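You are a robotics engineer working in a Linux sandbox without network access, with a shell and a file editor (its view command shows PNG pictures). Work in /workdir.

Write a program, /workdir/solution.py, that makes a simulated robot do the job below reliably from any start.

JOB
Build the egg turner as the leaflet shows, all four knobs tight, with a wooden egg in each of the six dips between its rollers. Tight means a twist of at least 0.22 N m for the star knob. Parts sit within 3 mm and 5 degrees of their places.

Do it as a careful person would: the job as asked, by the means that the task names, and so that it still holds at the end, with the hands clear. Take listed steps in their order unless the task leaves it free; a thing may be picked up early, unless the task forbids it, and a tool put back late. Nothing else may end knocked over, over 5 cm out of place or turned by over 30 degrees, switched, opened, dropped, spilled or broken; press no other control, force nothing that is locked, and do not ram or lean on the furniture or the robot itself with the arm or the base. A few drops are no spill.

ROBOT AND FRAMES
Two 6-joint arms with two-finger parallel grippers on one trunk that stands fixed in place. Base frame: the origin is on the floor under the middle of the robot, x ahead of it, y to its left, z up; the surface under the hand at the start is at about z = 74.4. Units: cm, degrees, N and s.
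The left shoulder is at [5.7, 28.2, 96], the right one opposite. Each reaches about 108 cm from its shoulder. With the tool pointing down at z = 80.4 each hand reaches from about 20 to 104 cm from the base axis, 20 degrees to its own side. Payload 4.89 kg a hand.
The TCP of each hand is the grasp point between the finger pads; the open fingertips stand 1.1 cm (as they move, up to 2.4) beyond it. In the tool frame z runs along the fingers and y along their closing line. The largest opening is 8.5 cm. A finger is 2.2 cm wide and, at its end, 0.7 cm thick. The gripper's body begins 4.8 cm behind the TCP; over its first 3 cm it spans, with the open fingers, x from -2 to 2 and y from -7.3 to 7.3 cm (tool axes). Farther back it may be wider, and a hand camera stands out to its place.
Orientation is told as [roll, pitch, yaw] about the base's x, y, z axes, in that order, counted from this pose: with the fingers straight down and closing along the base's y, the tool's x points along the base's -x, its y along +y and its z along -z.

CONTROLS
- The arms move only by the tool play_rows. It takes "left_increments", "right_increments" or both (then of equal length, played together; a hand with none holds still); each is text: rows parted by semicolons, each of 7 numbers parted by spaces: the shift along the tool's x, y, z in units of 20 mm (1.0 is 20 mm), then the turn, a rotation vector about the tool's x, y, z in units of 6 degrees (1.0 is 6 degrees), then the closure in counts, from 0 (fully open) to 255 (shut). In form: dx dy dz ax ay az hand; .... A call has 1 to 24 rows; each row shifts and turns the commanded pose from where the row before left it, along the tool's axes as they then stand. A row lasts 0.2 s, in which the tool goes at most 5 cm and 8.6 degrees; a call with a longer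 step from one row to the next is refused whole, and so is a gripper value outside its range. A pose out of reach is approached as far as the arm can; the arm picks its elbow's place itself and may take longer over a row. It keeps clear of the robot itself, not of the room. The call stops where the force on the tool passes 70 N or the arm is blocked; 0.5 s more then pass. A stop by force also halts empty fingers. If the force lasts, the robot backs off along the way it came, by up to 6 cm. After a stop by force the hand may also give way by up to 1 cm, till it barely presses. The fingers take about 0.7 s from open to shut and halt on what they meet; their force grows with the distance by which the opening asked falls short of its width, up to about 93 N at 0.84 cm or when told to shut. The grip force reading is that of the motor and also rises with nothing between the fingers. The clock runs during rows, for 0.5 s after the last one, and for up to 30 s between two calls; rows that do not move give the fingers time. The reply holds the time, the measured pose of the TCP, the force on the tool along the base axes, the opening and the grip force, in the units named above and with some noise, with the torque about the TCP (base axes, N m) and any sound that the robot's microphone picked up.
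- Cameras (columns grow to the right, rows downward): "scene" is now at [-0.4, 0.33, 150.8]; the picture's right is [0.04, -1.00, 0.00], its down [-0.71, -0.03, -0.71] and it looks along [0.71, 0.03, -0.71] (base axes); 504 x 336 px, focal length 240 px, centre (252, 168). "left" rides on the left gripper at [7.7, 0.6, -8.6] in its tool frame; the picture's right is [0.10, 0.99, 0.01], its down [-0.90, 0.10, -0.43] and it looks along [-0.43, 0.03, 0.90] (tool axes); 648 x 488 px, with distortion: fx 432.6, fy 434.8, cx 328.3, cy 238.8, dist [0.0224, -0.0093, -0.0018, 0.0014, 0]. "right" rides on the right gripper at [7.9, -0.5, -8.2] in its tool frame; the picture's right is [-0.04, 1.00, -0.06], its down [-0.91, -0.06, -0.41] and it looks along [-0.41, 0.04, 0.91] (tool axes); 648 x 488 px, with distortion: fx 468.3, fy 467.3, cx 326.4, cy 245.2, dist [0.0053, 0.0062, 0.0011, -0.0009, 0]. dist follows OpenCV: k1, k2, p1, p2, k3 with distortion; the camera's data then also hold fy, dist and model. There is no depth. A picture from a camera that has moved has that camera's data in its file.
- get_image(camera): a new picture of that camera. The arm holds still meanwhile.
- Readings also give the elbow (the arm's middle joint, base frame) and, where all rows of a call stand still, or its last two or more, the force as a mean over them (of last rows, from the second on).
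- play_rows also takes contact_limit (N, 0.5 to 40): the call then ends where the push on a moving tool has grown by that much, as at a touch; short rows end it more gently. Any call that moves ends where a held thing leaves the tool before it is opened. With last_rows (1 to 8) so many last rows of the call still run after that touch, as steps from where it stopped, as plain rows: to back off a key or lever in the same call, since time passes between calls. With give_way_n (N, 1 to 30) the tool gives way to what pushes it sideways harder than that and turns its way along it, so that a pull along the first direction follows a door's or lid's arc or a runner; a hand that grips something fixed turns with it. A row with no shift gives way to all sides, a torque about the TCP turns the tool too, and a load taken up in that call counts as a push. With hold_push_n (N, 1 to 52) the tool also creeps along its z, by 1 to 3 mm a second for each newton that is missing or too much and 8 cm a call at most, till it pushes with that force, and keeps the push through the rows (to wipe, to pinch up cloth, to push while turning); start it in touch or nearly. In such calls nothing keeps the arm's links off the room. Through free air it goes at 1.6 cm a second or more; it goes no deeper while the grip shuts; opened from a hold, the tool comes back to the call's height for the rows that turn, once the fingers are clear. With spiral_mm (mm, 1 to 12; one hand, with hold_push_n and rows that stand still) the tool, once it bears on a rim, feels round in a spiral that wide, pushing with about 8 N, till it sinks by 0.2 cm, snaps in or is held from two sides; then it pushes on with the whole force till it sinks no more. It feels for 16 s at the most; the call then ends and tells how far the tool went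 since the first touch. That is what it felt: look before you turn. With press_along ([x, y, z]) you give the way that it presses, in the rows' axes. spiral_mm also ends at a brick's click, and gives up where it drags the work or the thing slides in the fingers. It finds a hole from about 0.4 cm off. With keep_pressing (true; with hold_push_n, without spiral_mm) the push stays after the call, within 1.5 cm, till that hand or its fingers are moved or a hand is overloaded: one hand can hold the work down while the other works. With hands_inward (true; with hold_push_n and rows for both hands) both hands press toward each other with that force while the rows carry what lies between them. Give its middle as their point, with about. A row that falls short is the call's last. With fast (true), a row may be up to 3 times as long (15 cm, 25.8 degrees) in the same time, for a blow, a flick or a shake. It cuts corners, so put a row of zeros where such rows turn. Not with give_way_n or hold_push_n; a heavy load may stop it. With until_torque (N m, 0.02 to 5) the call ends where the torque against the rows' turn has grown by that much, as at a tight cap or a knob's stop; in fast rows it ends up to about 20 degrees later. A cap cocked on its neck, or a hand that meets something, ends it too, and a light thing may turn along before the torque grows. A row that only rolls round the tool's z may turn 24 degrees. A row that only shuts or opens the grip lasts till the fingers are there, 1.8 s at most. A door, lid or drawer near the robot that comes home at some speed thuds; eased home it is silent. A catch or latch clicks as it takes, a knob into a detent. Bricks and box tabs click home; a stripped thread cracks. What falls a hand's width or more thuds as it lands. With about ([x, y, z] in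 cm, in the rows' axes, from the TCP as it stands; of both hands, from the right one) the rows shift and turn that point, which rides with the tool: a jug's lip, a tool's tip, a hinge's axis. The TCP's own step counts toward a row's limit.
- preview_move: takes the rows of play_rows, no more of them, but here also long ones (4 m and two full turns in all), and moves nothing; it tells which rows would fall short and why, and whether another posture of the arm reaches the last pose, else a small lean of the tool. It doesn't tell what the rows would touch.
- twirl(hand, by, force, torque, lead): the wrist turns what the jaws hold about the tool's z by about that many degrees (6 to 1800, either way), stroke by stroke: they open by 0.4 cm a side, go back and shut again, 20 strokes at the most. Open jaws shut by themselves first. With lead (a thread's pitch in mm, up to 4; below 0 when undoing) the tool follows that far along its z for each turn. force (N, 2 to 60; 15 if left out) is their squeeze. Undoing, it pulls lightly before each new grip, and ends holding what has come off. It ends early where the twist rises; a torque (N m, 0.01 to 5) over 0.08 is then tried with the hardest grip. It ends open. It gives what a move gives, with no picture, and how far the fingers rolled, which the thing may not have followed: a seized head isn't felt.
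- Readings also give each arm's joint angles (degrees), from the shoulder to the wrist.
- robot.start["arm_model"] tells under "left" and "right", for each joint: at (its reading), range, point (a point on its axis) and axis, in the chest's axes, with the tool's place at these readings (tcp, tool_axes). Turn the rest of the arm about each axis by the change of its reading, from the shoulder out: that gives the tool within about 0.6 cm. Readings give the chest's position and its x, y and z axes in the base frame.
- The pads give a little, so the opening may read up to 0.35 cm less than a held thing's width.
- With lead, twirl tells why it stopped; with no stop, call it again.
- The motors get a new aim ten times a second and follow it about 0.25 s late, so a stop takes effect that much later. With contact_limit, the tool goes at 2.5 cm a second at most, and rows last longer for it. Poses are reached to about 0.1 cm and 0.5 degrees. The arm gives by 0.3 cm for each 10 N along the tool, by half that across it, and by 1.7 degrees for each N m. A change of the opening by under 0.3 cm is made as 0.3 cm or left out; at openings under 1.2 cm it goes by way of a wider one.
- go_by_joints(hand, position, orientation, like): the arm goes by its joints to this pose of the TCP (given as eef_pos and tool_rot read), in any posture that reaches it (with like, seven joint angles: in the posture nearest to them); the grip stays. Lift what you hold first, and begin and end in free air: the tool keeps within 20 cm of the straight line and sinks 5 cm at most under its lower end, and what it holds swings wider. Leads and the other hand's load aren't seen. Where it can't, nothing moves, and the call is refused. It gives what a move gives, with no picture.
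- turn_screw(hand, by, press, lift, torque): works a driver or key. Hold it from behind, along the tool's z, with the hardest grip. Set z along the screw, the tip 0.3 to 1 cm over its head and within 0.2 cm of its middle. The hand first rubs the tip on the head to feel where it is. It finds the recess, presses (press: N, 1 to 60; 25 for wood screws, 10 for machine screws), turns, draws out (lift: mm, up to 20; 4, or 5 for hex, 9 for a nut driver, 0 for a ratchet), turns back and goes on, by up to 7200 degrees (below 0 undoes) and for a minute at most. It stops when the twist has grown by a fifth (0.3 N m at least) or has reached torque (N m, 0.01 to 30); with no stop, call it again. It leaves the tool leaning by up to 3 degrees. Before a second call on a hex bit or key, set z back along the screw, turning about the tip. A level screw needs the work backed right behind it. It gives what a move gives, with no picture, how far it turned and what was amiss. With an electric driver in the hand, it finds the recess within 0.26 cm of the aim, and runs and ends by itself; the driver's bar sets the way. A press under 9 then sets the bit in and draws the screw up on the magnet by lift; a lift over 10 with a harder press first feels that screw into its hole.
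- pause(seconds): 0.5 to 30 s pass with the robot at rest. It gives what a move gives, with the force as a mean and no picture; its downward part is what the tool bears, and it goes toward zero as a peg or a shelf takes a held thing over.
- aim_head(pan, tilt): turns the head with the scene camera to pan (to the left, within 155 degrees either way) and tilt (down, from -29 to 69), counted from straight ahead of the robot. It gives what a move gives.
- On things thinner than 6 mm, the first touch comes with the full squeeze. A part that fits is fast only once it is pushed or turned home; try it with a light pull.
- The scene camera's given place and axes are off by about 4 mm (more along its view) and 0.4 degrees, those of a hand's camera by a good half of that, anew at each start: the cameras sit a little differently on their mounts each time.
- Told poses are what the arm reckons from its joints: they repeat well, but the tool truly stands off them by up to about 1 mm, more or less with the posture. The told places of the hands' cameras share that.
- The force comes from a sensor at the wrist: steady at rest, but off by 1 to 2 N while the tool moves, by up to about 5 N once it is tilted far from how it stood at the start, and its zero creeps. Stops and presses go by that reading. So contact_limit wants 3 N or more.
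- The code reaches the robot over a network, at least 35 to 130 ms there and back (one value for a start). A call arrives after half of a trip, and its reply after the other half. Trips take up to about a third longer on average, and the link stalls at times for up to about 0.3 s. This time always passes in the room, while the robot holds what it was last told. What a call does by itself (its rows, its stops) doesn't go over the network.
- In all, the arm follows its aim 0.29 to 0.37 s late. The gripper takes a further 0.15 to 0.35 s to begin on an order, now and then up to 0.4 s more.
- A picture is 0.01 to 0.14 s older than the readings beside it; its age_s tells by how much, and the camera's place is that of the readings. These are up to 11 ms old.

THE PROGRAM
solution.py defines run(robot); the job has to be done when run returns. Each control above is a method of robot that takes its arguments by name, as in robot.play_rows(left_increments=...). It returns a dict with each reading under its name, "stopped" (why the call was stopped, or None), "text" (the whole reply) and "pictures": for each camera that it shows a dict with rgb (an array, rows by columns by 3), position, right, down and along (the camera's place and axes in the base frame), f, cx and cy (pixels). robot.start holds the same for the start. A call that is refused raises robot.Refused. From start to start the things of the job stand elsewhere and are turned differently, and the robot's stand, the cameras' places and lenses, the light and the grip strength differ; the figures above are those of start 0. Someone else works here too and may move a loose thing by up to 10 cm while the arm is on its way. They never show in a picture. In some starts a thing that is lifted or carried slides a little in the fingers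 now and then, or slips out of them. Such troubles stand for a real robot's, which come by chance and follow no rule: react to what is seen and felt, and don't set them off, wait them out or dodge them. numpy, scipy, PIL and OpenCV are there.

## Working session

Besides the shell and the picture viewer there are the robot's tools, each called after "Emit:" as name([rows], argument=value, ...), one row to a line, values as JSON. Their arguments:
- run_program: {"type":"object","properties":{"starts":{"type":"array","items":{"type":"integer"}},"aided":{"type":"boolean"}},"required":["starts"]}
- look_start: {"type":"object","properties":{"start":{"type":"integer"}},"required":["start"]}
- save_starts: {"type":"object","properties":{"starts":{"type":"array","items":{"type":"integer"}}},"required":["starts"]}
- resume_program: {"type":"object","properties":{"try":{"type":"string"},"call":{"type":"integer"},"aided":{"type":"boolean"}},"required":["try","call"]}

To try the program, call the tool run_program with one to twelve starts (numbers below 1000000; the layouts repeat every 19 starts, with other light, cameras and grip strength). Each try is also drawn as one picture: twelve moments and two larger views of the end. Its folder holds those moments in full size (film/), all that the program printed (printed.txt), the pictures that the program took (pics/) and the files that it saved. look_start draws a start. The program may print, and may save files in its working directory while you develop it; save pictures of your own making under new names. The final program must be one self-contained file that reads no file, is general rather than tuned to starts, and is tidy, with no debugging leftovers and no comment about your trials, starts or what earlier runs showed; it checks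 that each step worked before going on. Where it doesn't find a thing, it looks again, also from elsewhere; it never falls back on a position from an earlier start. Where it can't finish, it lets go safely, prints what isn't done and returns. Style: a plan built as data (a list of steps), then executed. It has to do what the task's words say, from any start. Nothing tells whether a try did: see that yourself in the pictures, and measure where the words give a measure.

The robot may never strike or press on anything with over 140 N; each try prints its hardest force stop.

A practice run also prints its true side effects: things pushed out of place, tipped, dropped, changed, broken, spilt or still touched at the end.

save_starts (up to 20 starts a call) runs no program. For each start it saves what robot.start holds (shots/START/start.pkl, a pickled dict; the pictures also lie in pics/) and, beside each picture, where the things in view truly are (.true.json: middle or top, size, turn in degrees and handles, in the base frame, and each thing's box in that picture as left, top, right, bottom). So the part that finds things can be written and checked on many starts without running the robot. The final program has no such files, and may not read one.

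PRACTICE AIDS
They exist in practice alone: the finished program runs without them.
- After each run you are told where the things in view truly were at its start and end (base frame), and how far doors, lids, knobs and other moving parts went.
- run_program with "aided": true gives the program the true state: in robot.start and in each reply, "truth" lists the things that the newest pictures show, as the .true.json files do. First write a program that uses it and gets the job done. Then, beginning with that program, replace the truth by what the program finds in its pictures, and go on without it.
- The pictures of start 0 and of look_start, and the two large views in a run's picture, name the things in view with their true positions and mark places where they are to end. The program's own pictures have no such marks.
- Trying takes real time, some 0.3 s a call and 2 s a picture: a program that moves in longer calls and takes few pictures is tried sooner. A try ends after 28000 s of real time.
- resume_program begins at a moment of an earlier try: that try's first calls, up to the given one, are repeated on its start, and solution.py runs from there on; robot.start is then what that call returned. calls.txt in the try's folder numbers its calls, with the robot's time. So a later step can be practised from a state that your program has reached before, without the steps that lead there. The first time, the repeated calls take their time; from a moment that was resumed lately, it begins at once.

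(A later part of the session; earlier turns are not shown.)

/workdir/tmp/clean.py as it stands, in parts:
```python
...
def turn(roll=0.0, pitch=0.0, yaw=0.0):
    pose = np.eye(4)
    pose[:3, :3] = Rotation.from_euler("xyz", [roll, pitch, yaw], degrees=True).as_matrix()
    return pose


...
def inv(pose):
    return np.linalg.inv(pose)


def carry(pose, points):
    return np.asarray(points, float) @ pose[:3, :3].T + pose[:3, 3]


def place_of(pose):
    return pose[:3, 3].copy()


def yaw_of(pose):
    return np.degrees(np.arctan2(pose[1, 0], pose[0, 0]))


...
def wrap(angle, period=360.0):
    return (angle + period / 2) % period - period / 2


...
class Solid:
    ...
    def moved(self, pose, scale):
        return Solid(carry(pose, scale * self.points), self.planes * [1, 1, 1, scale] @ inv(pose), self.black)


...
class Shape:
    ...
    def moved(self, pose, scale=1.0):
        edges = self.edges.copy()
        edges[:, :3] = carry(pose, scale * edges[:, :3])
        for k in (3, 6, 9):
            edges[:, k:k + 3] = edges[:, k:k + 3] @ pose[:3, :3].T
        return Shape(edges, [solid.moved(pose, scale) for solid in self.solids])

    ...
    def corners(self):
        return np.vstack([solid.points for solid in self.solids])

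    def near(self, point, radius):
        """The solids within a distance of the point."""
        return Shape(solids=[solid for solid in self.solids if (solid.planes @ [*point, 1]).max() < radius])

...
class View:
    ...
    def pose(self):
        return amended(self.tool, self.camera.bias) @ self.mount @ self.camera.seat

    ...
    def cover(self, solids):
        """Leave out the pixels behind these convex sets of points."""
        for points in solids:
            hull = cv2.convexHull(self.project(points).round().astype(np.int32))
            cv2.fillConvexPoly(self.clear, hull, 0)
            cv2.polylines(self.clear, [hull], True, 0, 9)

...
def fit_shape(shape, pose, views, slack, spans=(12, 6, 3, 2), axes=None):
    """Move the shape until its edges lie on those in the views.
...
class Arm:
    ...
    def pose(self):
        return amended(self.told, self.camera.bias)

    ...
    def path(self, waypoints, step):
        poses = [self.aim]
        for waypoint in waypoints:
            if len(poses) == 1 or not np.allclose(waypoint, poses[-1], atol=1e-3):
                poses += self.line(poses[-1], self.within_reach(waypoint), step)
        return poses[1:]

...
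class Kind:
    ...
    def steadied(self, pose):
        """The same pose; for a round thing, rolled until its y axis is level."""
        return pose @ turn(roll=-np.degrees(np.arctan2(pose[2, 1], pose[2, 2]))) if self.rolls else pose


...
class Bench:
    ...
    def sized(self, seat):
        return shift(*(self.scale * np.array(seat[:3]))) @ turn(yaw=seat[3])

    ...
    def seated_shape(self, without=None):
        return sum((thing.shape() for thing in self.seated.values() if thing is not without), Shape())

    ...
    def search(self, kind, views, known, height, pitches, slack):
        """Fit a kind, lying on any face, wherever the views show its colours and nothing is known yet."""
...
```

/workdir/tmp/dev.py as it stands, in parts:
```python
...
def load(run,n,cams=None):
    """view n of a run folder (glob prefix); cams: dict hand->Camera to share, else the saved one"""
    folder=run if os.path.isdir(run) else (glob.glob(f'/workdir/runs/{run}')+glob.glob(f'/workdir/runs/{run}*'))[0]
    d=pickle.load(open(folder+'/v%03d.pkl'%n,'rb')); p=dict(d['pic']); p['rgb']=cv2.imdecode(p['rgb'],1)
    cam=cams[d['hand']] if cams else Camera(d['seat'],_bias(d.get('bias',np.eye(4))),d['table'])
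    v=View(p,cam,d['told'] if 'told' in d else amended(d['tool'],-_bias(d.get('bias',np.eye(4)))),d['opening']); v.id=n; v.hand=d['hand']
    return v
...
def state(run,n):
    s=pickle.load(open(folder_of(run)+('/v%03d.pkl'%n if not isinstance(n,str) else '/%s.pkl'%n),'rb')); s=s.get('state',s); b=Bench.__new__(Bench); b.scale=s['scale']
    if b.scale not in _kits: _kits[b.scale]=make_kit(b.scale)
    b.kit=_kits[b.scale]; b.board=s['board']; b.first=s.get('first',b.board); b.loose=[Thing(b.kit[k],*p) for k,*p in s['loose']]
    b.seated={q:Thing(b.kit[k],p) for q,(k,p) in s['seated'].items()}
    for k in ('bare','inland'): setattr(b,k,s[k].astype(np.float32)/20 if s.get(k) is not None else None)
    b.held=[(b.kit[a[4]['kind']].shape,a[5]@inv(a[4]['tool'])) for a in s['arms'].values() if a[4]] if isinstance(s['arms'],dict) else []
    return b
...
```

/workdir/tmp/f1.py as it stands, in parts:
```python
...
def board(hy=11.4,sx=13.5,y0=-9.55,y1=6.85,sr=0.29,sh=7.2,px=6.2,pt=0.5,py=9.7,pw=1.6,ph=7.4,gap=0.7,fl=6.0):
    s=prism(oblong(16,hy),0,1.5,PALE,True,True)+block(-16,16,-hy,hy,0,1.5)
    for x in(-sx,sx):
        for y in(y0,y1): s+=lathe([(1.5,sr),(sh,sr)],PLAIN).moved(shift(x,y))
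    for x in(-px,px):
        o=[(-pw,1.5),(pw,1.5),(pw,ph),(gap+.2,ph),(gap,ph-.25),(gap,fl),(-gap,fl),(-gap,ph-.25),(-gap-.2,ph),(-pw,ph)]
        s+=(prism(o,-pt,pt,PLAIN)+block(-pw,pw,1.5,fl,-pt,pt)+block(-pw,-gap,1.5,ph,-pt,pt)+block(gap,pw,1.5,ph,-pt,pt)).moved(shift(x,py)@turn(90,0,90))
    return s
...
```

```bash
cd /workdir && cat src/10_shapes.py src/20_vision.py; cat tmp/dev.py; cat show.py
```

```text
# ---------------------------------------------------------------- edge models

TABLE, PALE, WHITE, WOOD, BLUE, RED, BLACK, PLAIN, BORE = range(9)  # the tones of surfaces


@dataclass
class Solid:
    """A convex body: its corners, and the planes that bound it."""
    points: np.ndarray
    planes: np.ndarray
    black: bool

    def moved(self, pose, scale):
        return Solid(carry(pose, scale * self.points), self.planes * [1, 1, 1, scale] @ inv(pose), self.black)


def hull(points, black=False):
    points = np.array(points, float)
    return Solid(points, np.unique(ConvexHull(points).equations.round(6), axis=0), black)


@dataclass
class Shape:
    """Points on a thing's edges, and the solids that hide what is behind them.

    A row of edges holds a point, its tangent, the normals of its two faces, whether
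    the edge also shows when both faces are in view, and the first face's tone.
    """
    edges: np.ndarray = field(default_factory=lambda: np.zeros((0, 14)))
    solids: list = field(default_factory=list)

    def __add__(self, other):
        return Shape(np.vstack([self.edges, other.edges]), self.solids + other.solids)

    def moved(self, pose, scale=1.0):
        edges = self.edges.copy()
        edges[:, :3] = carry(pose, scale * edges[:, :3])
        for k in (3, 6, 9):
            edges[:, k:k + 3] = edges[:, k:k + 3] @ pose[:3, :3].T
        return Shape(edges, [solid.moved(pose, scale) for solid in self.solids])

    def bulk(self):
        return Shape(solids=self.solids)

    def corners(self):
        return np.vstack([solid.points for solid in self.solids])

    def near(self, point, radius):
        """The solids within a distance of the point."""
        return Shape(solids=[solid for solid in self.solids if (solid.planes @ [*point, 1]).max() < radius])

    @cached_property
    def planes(self):
        rows = [solid.planes for solid in self.solids]
        return np.vstack(rows), np.cumsum([0] + [len(planes) for planes in rows[:-1]])

    def distance(self, points):
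        """About how far the nearest of the points is from the solids."""
        planes, starts = self.planes
        return np.maximum.reduceat(planes @ np.c_[points, np.ones(len(points))].T, starts).min()

    def seen_from(self, eye):
        """The edges that show from a point. Black edges do not show against a black solid."""
        sight = eye - self.edges[:, :3]
        first = (sight * self.edges[:, 6:9]).sum(1) > 0
        second = (sight * self.edges[:, 9:12]).sum(1) > 0
        edges = self.edges[(first != second) | (first & (self.edges[:, 12] > 0))]
        for solid in self.solids:
            normals, offsets = solid.planes[:, :3], solid.planes[:, 3] + 0.04
            start, end = edges[:, :3] @ normals.T + offsets, normals @ eye + offsets
            cut = start / (start - end + 1e-12)
            behind = -0.2 * solid.black * (edges[:, 13] == BLACK)
            enters = np.where(start > end, cut, -1).max(1).clip(behind)
            leaves = np.where(start < end, cut, 1).min(1).clip(None, 1)
            edges = edges[enters >= leaves]
        return edges


def edge(a, b, first, second, crease, tone, spacing=0.4):
    a, b = np.array(a, float), np.array(b, float)
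    count = max(1, int(np.linalg.norm(b - a) / spacing + 0.37))
    return [[*(a + (b - a) * (k + 0.5) / count), *unit(b - a), *first, *second, crease, tone]
            for k in range(count)]


def block(x0, x1, y0, y1, z0, z1):
    return Shape(solids=[hull(list(itertools.product((x0, x1), (y0, y1), (z0, z1))))])


def prism(outline, low, high, tone, crease=False, top_only=False):
    """The edges of an anticlockwise outline drawn out along z."""
    corners = np.array(outline, float)
    ahead = unit(np.roll(corners, -1, 0) - corners)
    sides = np.c_[ahead[:, 1], -ahead[:, 0], np.zeros(len(ahead))]
    rows = []
    for k, (a, b) in enumerate(zip(corners, np.roll(corners, -1, 0))):
        rows += edge([*a, high], [*b, high], (0, 0, 1), sides[k], crease, tone)
        if not top_only:
            rows += edge([*a, low], [*b, low], sides[k], (0, 0, -1), False, tone)
            if np.cross(sides[k - 1], sides[k])[2] > 0:
                rows += edge([*a, low], [*a, high], sides[k - 1], sides[k], False, tone)
    return Shape(np.array(rows))


def oblong(x, y):
    return [(-x, -y), (x, -y), (x, y), (-x, y)]


def ring(count, phase=0.0):
    angles = (np.arange(count) + phase) * 2 * np.pi / count
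    return np.c_[np.cos(angles), np.sin(angles)]


def lathe(profile, tone, facets=36):
    """A thing turned about z; the profile lists (z, radius) upward."""
    rows, solids = [], []
    spokes, before, after = ring(facets), ring(facets, -0.5), ring(facets, 0.5)
    for (z0, r0), (z1, r1) in zip(profile, profile[1:]):
        out, up = unit([z1 - z0, r0 - r1])
        for spoke, a, b in zip(spokes, before, after):
            rows += edge([*(r0 * spoke), z0], [*(r1 * spoke), z1],
                         [*(out * a), up], [*(out * b), up], False, tone)
        solids.append(hull([[*(r * s), z] for z, r in ((z0, r0), (z1, r1)) for s in ring(12)], tone == BLACK))
    for (z, r), (z1, r1), way in ((profile[0], profile[1], -1), (profile[-1], profile[-2], 1)):
        out, up = unit([abs(z1 - z), way * (r1 - r)])
        for x, y in ring(int(8 + 10 * r)):
            rows.append([r * x, r * y, z, -y, x, 0, 0, 0, way, out * x, out * y, up, False, tone])
    return Shape(np.array(rows), solids)


def bore(x, low, high, radius, tone):
    """The rims of an upright hole; of a deep, dark one only the upper rim shows."""
    rows = []
    for c, s in ring(28):
        rows.append([x + radius * c, radius * s, high, -s, c, 0, 0, 0, 1, -c, -s, 0, tone == BORE, tone])
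        if tone != BORE:
            rows.append([x + radius * c, radius * s, low, -s, c, 0, -c, -s, 0, 0, 0, -1, False, tone])
    return Shape(np.array(rows))


# ---------------------------------------------------------------- pictures

# How each tone looks: measures of colour, counted from the table's, and where each goes from no to yes.
NOT_BLUE = ("warm", -0.34, -0.18)
LOOKS = {
    TABLE: [("red", 0.14, 0.07), ("light", -1.2, -0.8), ("light", 0.4, 0.25), NOT_BLUE],
    PALE: [("light", 0.0, 0.3), ("warm", 0.42, 0.3), ("purple", 0.03, 0.13), NOT_BLUE],
    WHITE: [("light", -0.5, -0.2), ("warm", 0.36, 0.24), ("purple", 0.06, 0.16), NOT_BLUE],
    WOOD: [("warm", 0.2, 0.36), ("red", 0.12, 0.26), ("red", 0.85, 0.7)],
    BLUE: [("warm", -0.18, -0.34)],
    RED: [("red", 0.55, 0.8)],
    BLACK: [("shade", -0.5, -0.8), ("warm", -0.3, -0.15), ("warm", 0.4, 0.25)],
    PLAIN: [],
    BORE: [],
}


def ramp(values, zero, one):
    return np.clip((values - zero) / (one - zero), 0, 1)


def tip_length(opening):
    """How far the fingertips stand beyond the TCP."""
    return np.sqrt(5.7 ** 2 - (opening / 2 - 0.63) ** 2) - 3.3


def finger_solids(opening):
    """Corner points of the fingers and their links, in the tool frame."""
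    half, tip = opening / 2, tip_length(opening)
    pad = [(half - 0.1, tip + 0.1), (half + 0.8, tip + 0.1), (half + 1.8, tip - 1.0),
           (half + 2.0, tip - 4.0), (half - 0.1, tip - 4.0)]
    link = [(half - 0.1, tip - 3.6), (half + 3.4, tip - 3.6), (half + 4.5, -7.0), (0.3, -7.0)]
    return [np.array([(x, side * y, z) for x in (-width, width) for y, z in outline])
            for side in (-1, 1) for outline, width in ((pad, 1.3), (link, 2.1))]


@dataclass
class Camera:
    """What is learnt about a hand's camera, and by it about the arm."""
    seat: np.ndarray = field(default_factory=shift)                # its true pose, counted from the told one
    bias: np.ndarray = field(default_factory=lambda: np.zeros(6))  # amends the tool's pose as it is read
    table: np.ndarray = None                                       # the table's colour in it


class View:
    """A picture from a hand's camera, taken with the tool's pose reading as given."""

    def __init__(self, picture, camera, tool, opening):
        told = shift(*picture["position"])
        told[:3, :3] = np.array([picture[k] for k in ("right", "down", "along")]).T
        self.camera, self.tool, self.mount = camera, tool, inv(tool) @ told
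        self.focal = np.array([picture["f"], picture.get("fy", picture["f"])])
        self.centre = np.array([picture["cx"], picture["cy"]])
        self.distortion = np.array(picture.get("dist", np.zeros(5)))
        self.rgb = cv2.GaussianBlur(np.asarray(picture["rgb"], np.float32), (0, 0), 0.7)
        self.clear = np.zeros(self.rgb.shape[:2], np.float32)
        self.clear[3:-3, 3:-3] = 1
        self.cover(carry(amended(tool, camera.bias), points) for points in finger_solids(opening))

    @property
    def pose(self):
        return amended(self.tool, self.camera.bias) @ self.mount @ self.camera.seat

    def pixels(self, points):
        """The pixels of points that are given in the camera's frame."""
        depth = np.maximum(points[..., 2], 0.3)
        x, y = (np.clip(points[..., k] / depth, -9, 9) for k in (0, 1))
        k1, k2, p1, p2, k3 = self.distortion
        r2 = np.minimum(x * x + y * y, 1.5)
        gain = 1 + r2 * (k1 + r2 * (k2 + r2 * k3)) + 2 * (p1 * y + p2 * x)
        return np.stack([x * gain + p2 * r2, y * gain + p1 * r2], -1) * self.focal + self.centre

    def project(self, points):
        return self.pixels(carry(inv(self.pose), points))

    def cover(self, solids):
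        """Leave out the pixels behind these convex sets of points."""
        for points in solids:
            hull = cv2.convexHull(self.project(points).round().astype(np.int32))
            cv2.fillConvexPoly(self.clear, hull, 0)
            cv2.polylines(self.clear, [hull], True, 0, 9)

    def likeness(self, colours, tone):
        """How much each of the colours looks like the tone, from 0 to 1."""
        logs = np.log(colours + 8) - self.camera.table
        red, blue, light = logs[..., 0] - logs[..., 1], logs[..., 2] - logs[..., 1], logs[..., 1]
        measures = dict(red=red, light=light, warm=red - blue, purple=red + blue,
                        shade=light - 1.5 * np.clip(red + blue, 0, 0.25))
        return np.prod([ramp(measures[name], *limits) for name, *limits in LOOKS[tone]], 0)


def table_colour(views):
    """The logarithm of the table's colour; the table is the greenest large thing in view."""
    logs = np.log(np.vstack([view.rgb[view.clear > 0][::11] for view in views]) + 8)
    hues = logs - logs[:, 1:2]
    green = -hues[:, ::2].max(1)
    chosen = green > np.quantile(green, 0.85)
    for _ in range(3):
        chosen = np.linalg.norm(hues - np.median(hues[chosen], 0), axis=1) < 0.07
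    return np.median(logs[chosen], 0)


def sample(image, pixels):
    pixels = pixels.astype(np.float32)
    return cv2.remap(image, pixels[..., 0], pixels[..., 1], cv2.INTER_LINEAR,
                     borderMode=cv2.BORDER_REPLICATE)


def match_edges(view, shape, to_camera, span):
    """Look for the shape's edges within span pixels of where they should show.

    Gives the model's points, their normals in the picture, the pixels found, and
    how sure each of them is.
    """
    edges = shape.seen_from(inv(to_camera)[:3, 3])
    points, tones = edges[:, :3], edges[:, 13]
    at = view.pixels(carry(to_camera, points))
    keep = carry(to_camera, points)[:, 2] > 1
    if keep.any():
        keep &= sample(view.clear, at[None])[0] > 0.99
    if not keep.any():
        return np.zeros((0, 3)), np.zeros((0, 2)), np.zeros((0, 2)), np.zeros(0)
    edges, points, tones, at = edges[keep], points[keep], tones[keep], at[keep]
    along = unit(view.pixels(carry(to_camera, points + 0.02 * edges[:, 3:6])) - at)
    normal = along[:, ::-1] * [1, -1]
    outward = edges[:, 9:12] + edges[:, 6:9] * (edges[:, 12:13] == 0)
    normal *= np.sign(((view.pixels(carry(to_camera, points + 0.02 * outward)) - at) * normal).sum(1))[:, None]

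    steps = np.arange(-span - 3, span + 3.1, 0.5)
    line = at[:, None] + steps[None, :, None] * normal[:, None]
    colour = sum(sample(view.rgb, line + k * along[:, None]) for k in (-1, 0, 1)) / 3
    like = np.zeros(line.shape[:2])
    for tone in np.unique(tones):
        like[tones == tone] = view.likeness(colour[tones == tone], tone)
    change = colour[:, 8:-4] - colour[:, 4:-8]
    grey = change.mean(2)
    slope = np.sqrt(grey ** 2 + 4 * ((change - grey[..., None]) ** 2).mean(2))
    inside, outside = like[:, :-12], like[:, 12:]
    fitting = inside * (1 - 0.75 * outside)
    fitting[tones == PLAIN] = 1
    fitting[tones == BORE] = grey[tones == BORE] < 0
    fitting[tones == PALE] *= grey[tones == PALE] < 0
    peak = np.zeros(slope.shape, bool)
    peak[:, 1:-1] = (slope[:, 1:-1] >= slope[:, :-2]) & (slope[:, 1:-1] > slope[:, 2:])
    strength = peak * fitting * slope / (colour[:, 6:-6].mean(2) + 25)
    best = (strength * np.exp(-0.7 * (steps[6:-6] / span) ** 2)).argmax(1).clip(1, slope.shape[1] - 2)
    rows = np.arange(len(best))
    before, top, after = (slope[rows, best + k] for k in (-1, 0, 1))
    between = np.clip(0.25 * (before - after) / (before - 2 * top + after - 1e-6), -0.5, 0.5)
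    found = at + (steps[6:-6][best] + between)[:, None] * normal
    return points, normal, found, ramp(strength[rows, best], 0.015, 0.06)


@dataclass
class Fit:
    pose: np.ndarray
    axes: np.ndarray
    support: float   # the share of the edges in view that were found in place
    count: int       # how many were in view
    scale: float
    seat: np.ndarray
    lean: np.ndarray


def fit_shape(shape, pose, views, slack, spans=(12, 6, 3, 2), axes=None):
    """Move the shape until its edges lie on those in the views.

    slack tells how far each unknown may be off (0 holds it): the shift and the turn in the given
    axes or else the shape's own, its scale, the shift and the turn of the camera's seat, and the
    lean of the tool against its readings.
    """
    axes = pose if axes is None else axes
    within = inv(axes) @ pose
    pivots = [shift(*place_of(view.tool)) for view in views]
    cameras = [inv(pivot) @ view.pose for pivot, view in zip(pivots, views)]
    slack = np.r_[slack, np.zeros(15 - len(slack))]
    free = np.flatnonzero(slack)
    unknowns = np.zeros(15)

    def to_cameras(x):
        thing = axes @ twist(x[:6]) @ within @ np.diag([1 + x[6]] * 3 + [1])
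        seat, lean = twist(x[7:13]), twist([0, 0, 0, *x[13:], 0])
        return [inv(pivot @ lean @ camera @ seat) @ thing for pivot, camera in zip(pivots, cameras)]

    def misses(x):
        return np.concatenate([((view.pixels(carry(to_camera, points)) - found) * normal).sum(1)
                               for view, to_camera, (points, normal, found, _)
                               in zip(views, to_cameras(x), matches)])

    for span in spans:
        matches = [match_edges(view, shape, to_camera, span)
                   for view, to_camera in zip(views, to_cameras(unknowns))]
        sure = np.concatenate([match[3] for match in matches])
        for width in (0.7, 0.4, 0.25):
            miss = misses(unknowns)
            slopes = np.array([misses(unknowns + 1e-4 * np.eye(15)[k]) - miss for k in free]) / 1e-4
            weighted = slopes * sure / (1 + (miss / (width * span + 0.2)) ** 2) ** 2
            prior = 1 / slack[free] ** 2
            unknowns[free] -= np.linalg.solve(weighted @ slopes.T + np.diag(prior),
                                              weighted @ miss + prior * unknowns[free])
    support = (sure * ramp(np.abs(misses(unknowns)), spans[-1] + 0.5, spans[-1] / 2)).sum() / max(len(sure), 1)
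    axes = axes @ twist(unknowns[:6])
    return Fit(axes @ within, axes, support, len(sure), 1 + unknowns[6], twist(unknowns[7:13]), unknowns[13:])


# ---------------------------------------------------------------- maps of the table

CELL = 0.25
MAP = np.stack(np.meshgrid(np.arange(48, 128, CELL), np.arange(-66, 82, CELL), indexing="ij"), -1)


def map_layers(views, tone, z):
    """For each view: a tone on the level plane at height z, and where that plane is seen."""
    points = np.dstack([MAP, np.full(MAP.shape[:2], z)])
    for view in views:
        pixels = view.project(points)
        seen = sample(view.clear, pixels) > 0.5
        values = np.zeros(seen.shape, np.float32)
        values[seen] = view.likeness(sample(view.rgb, pixels)[seen], tone)
        yield np.array([values, seen])


def stencil(outline, yaw):
    corners = carry(turn(yaw=yaw), np.c_[outline, np.zeros(len(outline))])[:, 1::-1] / CELL
    half = int(np.linalg.norm(corners, axis=1).max()) + 2
    image = np.zeros((2 * half + 1,) * 2, np.uint8)
    cv2.fillPoly(image, [((corners + half) * 16).round().astype(np.int32)], 1, shift=4)
    return image.astype(np.float32) / image.sum()


def likely_poses(kind, views, z):
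    """The places at height z where the views show the kind's colours, the best first: for each, its likely poses."""
    layers = {}
    for tone, height, _, _ in kind.patches:
        if (tone, height) not in layers:
            values, seen = sum(map_layers(views, tone, z + height))
            layers[tone, height] = values / (seen + 0.05)
    scores = np.dstack([sum(weight * cv2.filter2D(layers[tone, height], -1, stencil(outline, yaw))
                            for tone, height, weight, outline in kind.patches) for yaw in kind.yaws])
    best = scores.max(2)
    while best.max() > 0.2:
        cell, yaws = np.unravel_index(best.argmax(), best.shape), []
        for score, yaw in sorted(zip(scores[cell], kind.yaws), reverse=True):
            if score > best[cell] - 0.15 and all(abs(wrap(yaw - other, kind.yaws.stop)) > 50 for other in yaws):
                yaws.append(yaw)
        poses = [shift(*MAP[cell], z) @ turn(yaw=yaw) for yaw in yaws[:3]]
        best[(np.abs((MAP - MAP[cell]) @ poses[0][:2, :2]) < kind.room).all(-1)] = -9
        yield poses
import glob,pickle,json,numpy as np,cv2,sys,os,re
np.set_printoptions(precision=3,suppress=True,linewidth=170)
exec(''.join(open(f).read() for f in sorted(glob.glob('/workdir/src/*.py'))))
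def pklview(run,name,cam,h):
    d=pickle.load(open(glob.glob(f'/workdir/runs/{run}*')[0]+f'/{name}.pkl','rb')); r=d['read']
    return View(d,cam,shift(*r[h+'_eef_pos'])@turn(*r[h+'_tool_rot'])@DOWN,r[h+'_grip_width'])
def draw(view,items,k=1,span=3):
    im=cv2.resize((255*(view.rgb/255)**0.8*(0.6+0.4*view.clear[...,None])).astype('u1')[:,:,::-1],None,fx=k,fy=k,interpolation=cv2.INTER_CUBIC)
    for sh,pose in items:
        T=inv(view.pose)@pose; P,n,f,w=match_edges(view,sh,T,span)
        if not len(P): continue
        for a,b,c in zip(view.pixels(carry(T,P)),f,w):
            ok=c>.5 and np.linalg.norm(a-b)<span/2
            cv2.circle(im,tuple(((a+.5)*k*8-4).round().astype(int)),8,(0,255,0) if ok else (255,0,255),-1,cv2.LINE_AA,3)
    return im[::-1,::-1].copy()
def grid(L,c,out='a.png'):
    L=list(L)
    while len(L)%c: L.append(L[0]*0)
    cv2.imwrite('/workdir/tmp/'+out,np.vstack([np.hstack(L[i:i+c]) for i in range(0,len(L),c)]))
def dimfit(build,d0,pose,views,s,slack,spans=(6,4,3,2,2),quiet=False):
    """fit named dimensions together with the pose"""
    from scipy.optimize import least_squares
    names=list(d0); d=np.array([d0[k] for k in names],float); slack=np.array(slack,float)
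    for span in spans:
        sh=build(**dict(zip(names,d))).moved(np.eye(4),s); E=sh.edges
        J=np.array([(build(**dict(zip(names,d+1e-6*e))).edges[:,:3]*s-E[:,:3])/1e-6 for e in np.eye(len(d))])
        M=[]
        for v in views:
            P,n,f,w=match_edges(v,sh,inv(v.pose)@pose,span)
            idx=np.array([np.abs(E[:,:3]-p).sum(1).argmin() for p in P],int); M.append((P,n,f,w,J[:,idx]))
        def res(x):
            T=pose@twist(x[:6]*(slack>0))
            return np.concatenate([w*((v.pixels(carry(inv(v.pose)@T,P+np.tensordot(x[6:],j,1)))-f)*n).sum(1) for v,(P,n,f,w,j) in zip(views,M)]+[x[:6]*.1,x[6:]*1])
        r=least_squares(res,np.zeros(6+len(d)),loss='cauchy',f_scale=span/4)
        pose=pose@twist(r.x[:6]*(slack>0)); d=d+r.x[6:]
    if not quiet: print({k:round(float(v),3) for k,v in zip(names,d)},place_of(pose),round(yaw_of(pose),2),'med',np.median(np.abs(r.fun)).round(2))
    return build(**dict(zip(names,d))).moved(np.eye(4),s),pose

def load(run,n,cams=None):
    """view n of a run folder (glob prefix); cams: dict hand->Camera to share, else the saved one"""
    folder=run if os.path.isdir(run) else (glob.glob(f'/workdir/runs/{run}')+glob.glob(f'/workdir/runs/{run}*'))[0]
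    d=pickle.load(open(folder+'/v%03d.pkl'%n,'rb')); p=dict(d['pic']); p['rgb']=cv2.imdecode(p['rgb'],1)
    cam=cams[d['hand']] if cams else Camera(d['seat'],_bias(d.get('bias',np.eye(4))),d['table'])
    v=View(p,cam,d['told'] if 'told' in d else amended(d['tool'],-_bias(d.get('bias',np.eye(4)))),d['opening']); v.id=n; v.hand=d['hand']
    return v
def truth(s):
    return json.load(open(f'/workdir/shots/{s}/pics/000_scene.true.json'))['things']
def plain(v,k=1):
    return cv2.resize(v.rgb.astype('u1')[::-1,::-1,::-1].copy(),None,fx=k,fy=k,interpolation=cv2.INTER_AREA)
def fake_arms(s=0):
    class R: pass
    r=R(); r.start=pickle.load(open(f'/workdir/shots/{s}/start.pkl','rb')); link=Link(r)
    return Arm(link,'left'),Arm(link,'right')
_h=open('/workdir/tmp/hook.py').read(); exec(_h[:_h.index('def _look')])
def folder_of(run): return (glob.glob(f'/workdir/runs/{run}')+sorted(glob.glob(f'/workdir/runs/{run}*')))[0]
_kits={}
def state(run,n):
    s=pickle.load(open(folder_of(run)+('/v%03d.pkl'%n if not isinstance(n,str) else '/%s.pkl'%n),'rb')); s=s.get('state',s); b=Bench.__new__(Bench); b.scale=s['scale']
    if b.scale not in _kits: _kits[b.scale]=make_kit(b.scale)
    b.kit=_kits[b.scale]; b.board=s['board']; b.first=s.get('first',b.board); b.loose=[Thing(b.kit[k],*p) for k,*p in s['loose']]
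    b.seated={q:Thing(b.kit[k],p) for q,(k,p) in s['seated'].items()}
    for k in ('bare','inland'): setattr(b,k,s[k].astype(np.float32)/20 if s.get(k) is not None else None)
    b.held=[(b.kit[a[4]['kind']].shape,a[5]@inv(a[4]['tool'])) for a in s['arms'].values() if a[4]] if isinstance(s['arms'],dict) else []
    return b
def overlay(run,n,k=1,m=None):
    v=load(run,n); b=state(run,n if m is None else m); items=[(t.kind.shape,t.pose) for t in b.loose]+b.held
    if b.board is not None: items.append((b.kit['board'].shape+b.seated_shape(),b.board))
    im=draw(v,items,k); cv2.putText(im,str(n),(5,20),0,.7,(0,255,255),2); return im
#!/usr/bin/env python3
"""show.py run n,n,n [columns] [size] [p]"""
exec(open('/workdir/tmp/dev.py').read())
a=sys.argv; ns=list(map(int,a[2].split(','))); c=int(a[3]) if len(a)>3 else 3; k=float(a[4]) if len(a)>4 else .8
ims=[plain(load(a[1],n),k) if len(a)>5 else overlay(a[1],n,k) for n in ns]
grid(ims,min(c,len(ns)))
```

```bash
cd /workdir && ./show.py 040_start154 145,146,147,148 2 1.2
```

```text
(no output)
```

View /workdir/tmp/a.png

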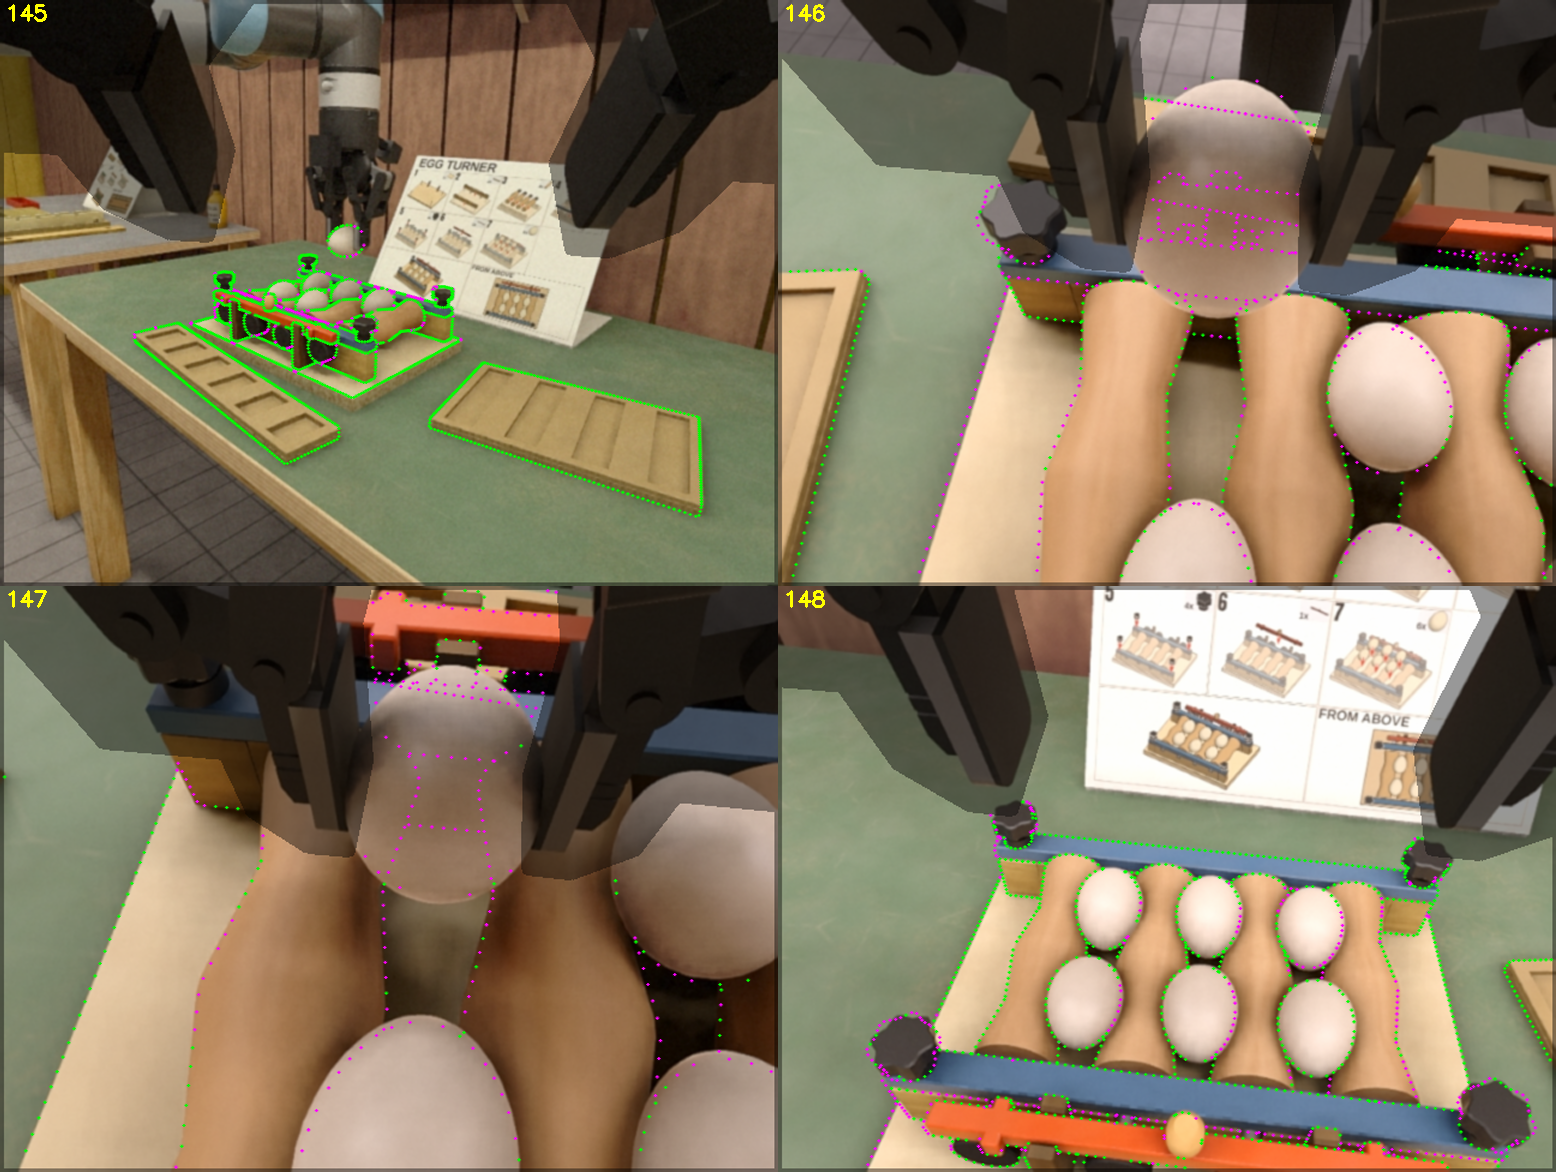

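```bash
cd /workdir && cat > tmp/e1.py <<'E'
exec(open('/workdir/tmp/dev.py').read())
def note(*a): pass
for run in sorted(glob.glob('runs/040_*')):
    N=len(glob.glob(run+'/v*.pkl'))-1
    b=state(run[5:],N); 
    ck=sorted(glob.glob(run+'/ck*.pkl'),key=lambda s:int(re.findall(r'\d+',s)[-1]))[-1]
    b=state(run[5:],os.path.basename(ck)[:-4])
    L=open(run+'/printed.txt').read().split('\n')
    first={}
    for l in L:
        m=re.search(r'v(\d+) +seat egg \[(\S+) (\S+)\] True',l)
        if m: first.setdefault((float(m[2]),float(m[3])),int(m[1]))
    V={}
    for n in range(min(first.values()),N+1):
        v=load(run,n); s=state(run[5:],n)
        for sh,p in s.held: v.cover([carry(p,sh.corners())])
        V[n]=v
    out=[]
    for seat,t in b.seated.items():
        if t.kind.name!='egg': continue
        n0=first[round(seat[0],2),round(seat[1],2)]
        views=[v for n,v in V.items() if n>=n0]
        around=(b.kit['board'].shape+b.seated_shape(t)).near(place_of(t.pose),9)
        fits=[]
        for yaw in (0,180):
            st=t.pose@turn(yaw=yaw)
            for k in range(2):
                f=fit_shape(t.kind.shape+around.moved(inv(st)),b.board@st,views,(1,1,1,0,30,30),(8,4,2)); st=t.kind.steadied(inv(b.board)@f.pose)
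            fits.append((f.support,f.count,st))
        s,c,st=max(fits,key=lambda x:x[0]); r=inv(b.sized(seat))@st
        out.append('(%.2f %.2f %.2f p%.0f y%.1f)'%(*place_of(r),np.degrees(np.arcsin(r[2,0])),wrap(yaw_of(r),180)))
    print(run[-3:],' '.join(out))
E
python3 tmp/e1.py
```

```text
152 (0.10 0.07 0.18 p9 y-0.6) (0.00 0.05 0.20 p7 y-1.6) (0.03 0.05 0.24 p11 y1.4) (0.23 0.07 0.17 p-4 y0.3) (0.17 0.06 0.15 p-2 y-1.6) (0.02 0.15 0.50 p-6 y1.6)
154 (0.21 0.01 -0.05 p-19 y1.8) (0.16 0.02 0.14 p-12 y3.0) (0.27 -0.05 0.14 p-16 y-4.2) (0.12 0.00 0.05 p-1 y0.4) (-0.03 0.02 0.14 p-6 y3.1) (0.23 -0.10 0.35 p-1 y-4.9)
155 (0.09 -0.04 0.00 p-15 y-3.8) (0.01 0.04 0.06 p-15 y1.4) (0.02 -0.01 0.12 p11 y3.9) (0.06 -0.02 0.12 p3 y-4.9) (0.01 0.01 0.28 p2 y2.1) (0.29 -0.06 0.39 p-3 y6.6)
158 (0.07 0.13 0.26 p2 y2.2) (0.08 0.09 0.21 p6 y-0.0) (0.08 0.08 0.26 p7 y0.1) (0.29 0.10 0.28 p-5 y1.3) (0.28 0.09 0.14 p-10 y-0.1) (-0.02 0.16 0.47 p-8 y3.1)
159 (0.19 0.01 0.19 p-5 y2.0) (0.30 -0.03 0.28 p3 y-3.2) (0.16 -0.04 0.23 p-1 y1.6) (0.09 -0.00 0.18 p1 y-0.9) (0.16 -0.01 0.29 p6 y-1.7) (0.20 -0.09 0.62 p6 y1.3)
160 (0.05 -0.00 0.09 p4 y-2.7) (0.01 -0.06 0.20 p4 y0.2) (-0.03 -0.04 0.26 p-1 y-0.8) (0.08 -0.00 0.03 p-9 y-4.1) (0.20 -0.04 0.15 p-8 y-3.6) (0.01 0.01 0.49 p-10 y0.6)
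164 (0.14 -0.07 0.12 p3 y-1.8) (-0.05 -0.04 0.23 p4 y-2.1) (0.10 -0.04 0.12 p4 y-1.8) (0.22 0.04 0.08 p-8 y0.7) (0.10 0.04 0.10 p-9 y4.1) (-0.07 0.06 0.43 p-13 y-2.8)
166 (0.04 -0.01 -0.03 p-18 y1.2) (0.13 0.02 0.21 p-2 y-1.5) (0.10 0.01 0.11 p-19 y1.6) (0.08 -0.02 0.06 p2 y-3.6) (0.00 0.01 0.23 p1 y-1.4) (0.23 -0.06 0.38 p4 y4.7)
167 (-0.08 0.07 0.28 p10 y-1.7) (-0.05 0.05 0.16 p11 y-1.9) (0.05 -0.02 0.22 p7 y0.1) (-0.05 0.07 0.25 p3 y-2.1) (0.05 0.02 0.09 p-2 y-1.3) (0.06 0.04 0.44 p1 y-2.7)
168 (0.17 -0.02 0.12 p6 y-4.4) (0.16 -0.07 0.11 p3 y0.2) (0.11 -0.08 0.17 p3 y-3.0) (0.21 -0.02 -0.00 p-9 y-5.8) (0.38 -0.04 0.12 p-5 y0.0) (0.03 0.00 0.40 p-10 y-0.9)
169 (0.09 -0.01 0.15 p7 y-0.9) (0.05 -0.03 0.29 p8 y-0.9) (0.12 -0.04 0.14 p2 y-2.7) (0.25 0.00 0.15 p-2 y-2.5) (0.23 -0.04 0.22 p4 y-1.0) (0.11 0.04 0.56 p-3 y-0.4)
170 (0.18 -0.02 0.24 p12 y-0.1) (0.06 -0.06 0.15 p4 y-1.5) (0.14 -0.05 0.26 p11 y1.7) (0.16 -0.05 0.15 p-3 y-4.9) (0.24 -0.08 0.09 p-3 y-6.4) (0.02 0.04 0.54 p-7 y0.3)
```

```bash
cd /workdir && ls shots; python3 - <<'E'
import json,glob
for s in (0,2,3,18):
    T=json.load(open(f'shots/{s}/pics/000_scene.true.json'))['things']
    for t in T:
        if 'egg' in t['name']: print(s,{k:v for k,v in t.items() if k!='box'})
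E
```

```text
0
1
10
1001
1002
1003
1004
1005
1006
102
103
104
105
106
107
11
111
112
12
13
14
15
16
17
18
19
2
21
3
34
38
4
40
5
53
6
7
8
9
95
96
97
99
0 {'name': 'white wooden egg', 'centre': [64.5, 15.0, 76.9], 'size': [3.8, 5.1, 3.8], 'yaw': 110.0, 'tilt': 4, 'foot_top_z': [74.8, 78.9]}
0 {'name': 'white wooden egg', 'centre': [64.4, 9.1, 76.9], 'size': [3.8, 5.1, 3.8], 'yaw': 89.0, 'tilt': 4, 'foot_top_z': [74.8, 78.9]}
0 {'name': 'white wooden egg', 'centre': [64.3, 3.1, 76.9], 'size': [3.8, 5.1, 3.8], 'yaw': -66.0, 'tilt': 3, 'foot_top_z': [74.8, 78.9]}
0 {'name': 'white wooden egg', 'centre': [64.1, -3.0, 76.9], 'size': [3.8, 5.1, 3.8], 'yaw': -96.0, 'tilt': 4, 'foot_top_z': [74.8, 78.9]}
0 {'name': 'white wooden egg', 'centre': [64.0, -9.0, 76.9], 'size': [3.8, 5.1, 3.8], 'yaw': 109.0, 'tilt': 4, 'foot_top_z': [74.8, 78.9]}
0 {'name': 'white wooden egg', 'centre': [63.8, -15.0, 76.9], 'size': [3.8, 5.1, 3.8], 'yaw': -88.0, 'tilt': 4, 'foot_top_z': [74.8, 78.9]}
2 {'name': 'white wooden egg', 'centre': [68.5, -18.2, 76.0], 'size': [4.0, 5.5, 4.0], 'yaw': -77.0, 'tilt': 4, 'foot_top_z': [73.8, 78.2]}
2 {'name': 'white wooden egg', 'centre': [67.9, 15.9, 76.6], 'size': [4.0, 5.5, 4.0], 'yaw': -100.0, 'tilt': 4, 'foot_top_z': [74.4, 78.9]}
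2 {'name': 'white wooden egg', 'centre': [67.4, 9.3, 76.6], 'size': [4.0, 5.5, 4.0], 'yaw': -74.0, 'tilt': 4, 'foot_top_z': [74.4, 78.9]}
2 {'name': 'white wooden egg', 'centre': [67.4, 2.9, 76.6], 'size': [4.0, 5.5, 4.0], 'yaw': 91.0, 'tilt': 4, 'foot_top_z': [74.4, 78.9]}
2 {'name': 'white wooden egg', 'centre': [67.5, -3.6, 76.6], 'size': [4.0, 5.5, 4.0], 'yaw': 91.0, 'tilt': 4, 'foot_top_z': [74.4, 78.9]}
2 {'name': 'white wooden egg', 'centre': [67.6, -10.1, 76.6], 'size': [4.0, 5.5, 4.0], 'yaw': -66.0, 'tilt': 4, 'foot_top_z': [74.4, 78.9]}
3 {'name': 'white wooden egg', 'centre': [65.5, 26.2, 76.3], 'size': [4.2, 5.7, 4.2], 'yaw': -64.0, 'tilt': 4, 'foot_top_z': [74.0, 78.6]}
3 {'name': 'white wooden egg', 'centre': [65.8, 19.4, 76.3], 'size': [4.2, 5.7, 4.2], 'yaw': 86.0, 'tilt': 4, 'foot_top_z': [74.0, 78.6]}
3 {'name': 'white wooden egg', 'centre': [66.1, 12.7, 76.3], 'size': [4.2, 5.7, 4.2], 'yaw': -96.0, 'tilt': 4, 'foot_top_z': [74.0, 78.6]}
3 {'name': 'white wooden egg', 'centre': [66.3, 6.1, 76.3], 'size': [4.2, 5.7, 4.2], 'yaw': 107.0, 'tilt': 4, 'foot_top_z': [74.0, 78.6]}
3 {'name': 'white wooden egg', 'centre': [66.6, -0.6, 76.3], 'size': [4.2, 5.7, 4.2], 'yaw': -84.0, 'tilt': 4, 'foot_top_z': [74.0, 78.6]}
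3 {'name': 'white wooden egg', 'centre': [66.2, -7.4, 76.3], 'size': [4.2, 5.7, 4.2], 'yaw': 112.0, 'tilt': 5, 'foot_top_z': [74.0, 78.7]}
18 {'name': 'white wooden egg', 'centre': [71.4, 15.5, 75.8], 'size': [3.6, 4.9, 3.6], 'yaw': 86.0, 'tilt': 4, 'foot_top_z': [73.8, 77.7]}
18 {'name': 'white wooden egg', 'centre': [71.0, 9.8, 75.8], 'size': [3.6, 4.9, 3.6], 'yaw': 86.0, 'tilt': 4, 'foot_top_z': [73.8, 77.7]}
18 {'name': 'white wooden egg', 'centre': [70.6, 4.0, 75.8], 'size': [3.6, 4.9, 3.6], 'yaw': 109.0, 'tilt': 4, 'foot_top_z': [73.8, 77.8]}
18 {'name': 'white wooden egg', 'centre': [70.2, -1.7, 75.8], 'size': [3.6, 4.9, 3.6], 'yaw': -75.0, 'tilt': 4, 'foot_top_z': [73.8, 77.7]}
18 {'name': 'white wooden egg', 'centre': [69.8, -7.4, 75.8], 'size': [3.6, 4.9, 3.6], 'yaw': -95.0, 'tilt': 4, 'foot_top_z': [73.8, 77.7]}
18 {'name': 'white wooden egg', 'centre': [69.4, -13.1, 75.8], 'size': [3.6, 4.9, 3.6], 'yaw': -80.0, 'tilt': 4, 'foot_top_z': [73.8, 77.7]}
```

Emit:
save_starts(starts=[152,154,155,158,159,160,164,166,167,168,169,170])

```text
shots/152: start.pkl, pics/000_scene.true.json, pics/000_right.true.json, pics/000_left.true.json
shots/154: start.pkl, pics/000_scene.true.json, pics/000_right.true.json, pics/000_left.true.json
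shots/155: start.pkl, pics/000_scene.true.json, pics/000_right.true.json, pics/000_left.true.json
shots/158: start.pkl, pics/000_scene.true.json, pics/000_right.true.json, pics/000_left.true.json
shots/159: start.pkl, pics/000_scene.true.json, pics/000_right.true.json, pics/000_left.true.json
shots/160: start.pkl, pics/000_scene.true.json, pics/000_right.true.json, pics/000_left.true.json
shots/164: start.pkl, pics/000_scene.true.json, pics/000_right.true.json, pics/000_left.true.json
shots/166: start.pkl, pics/000_scene.true.json, pics/000_right.true.json, pics/000_left.true.json
shots/167: start.pkl, pics/000_scene.true.json, pics/000_right.true.json, pics/000_left.true.json
shots/168: start.pkl, pics/000_scene.true.json, pics/000_right.true.json, pics/000_left.true.json
shots/169: start.pkl, pics/000_scene.true.json, pics/000_right.true.json, pics/000_left.true.json
shots/170: start.pkl, pics/000_scene.true.json, pics/000_right.true.json, pics/000_left.true.json
```

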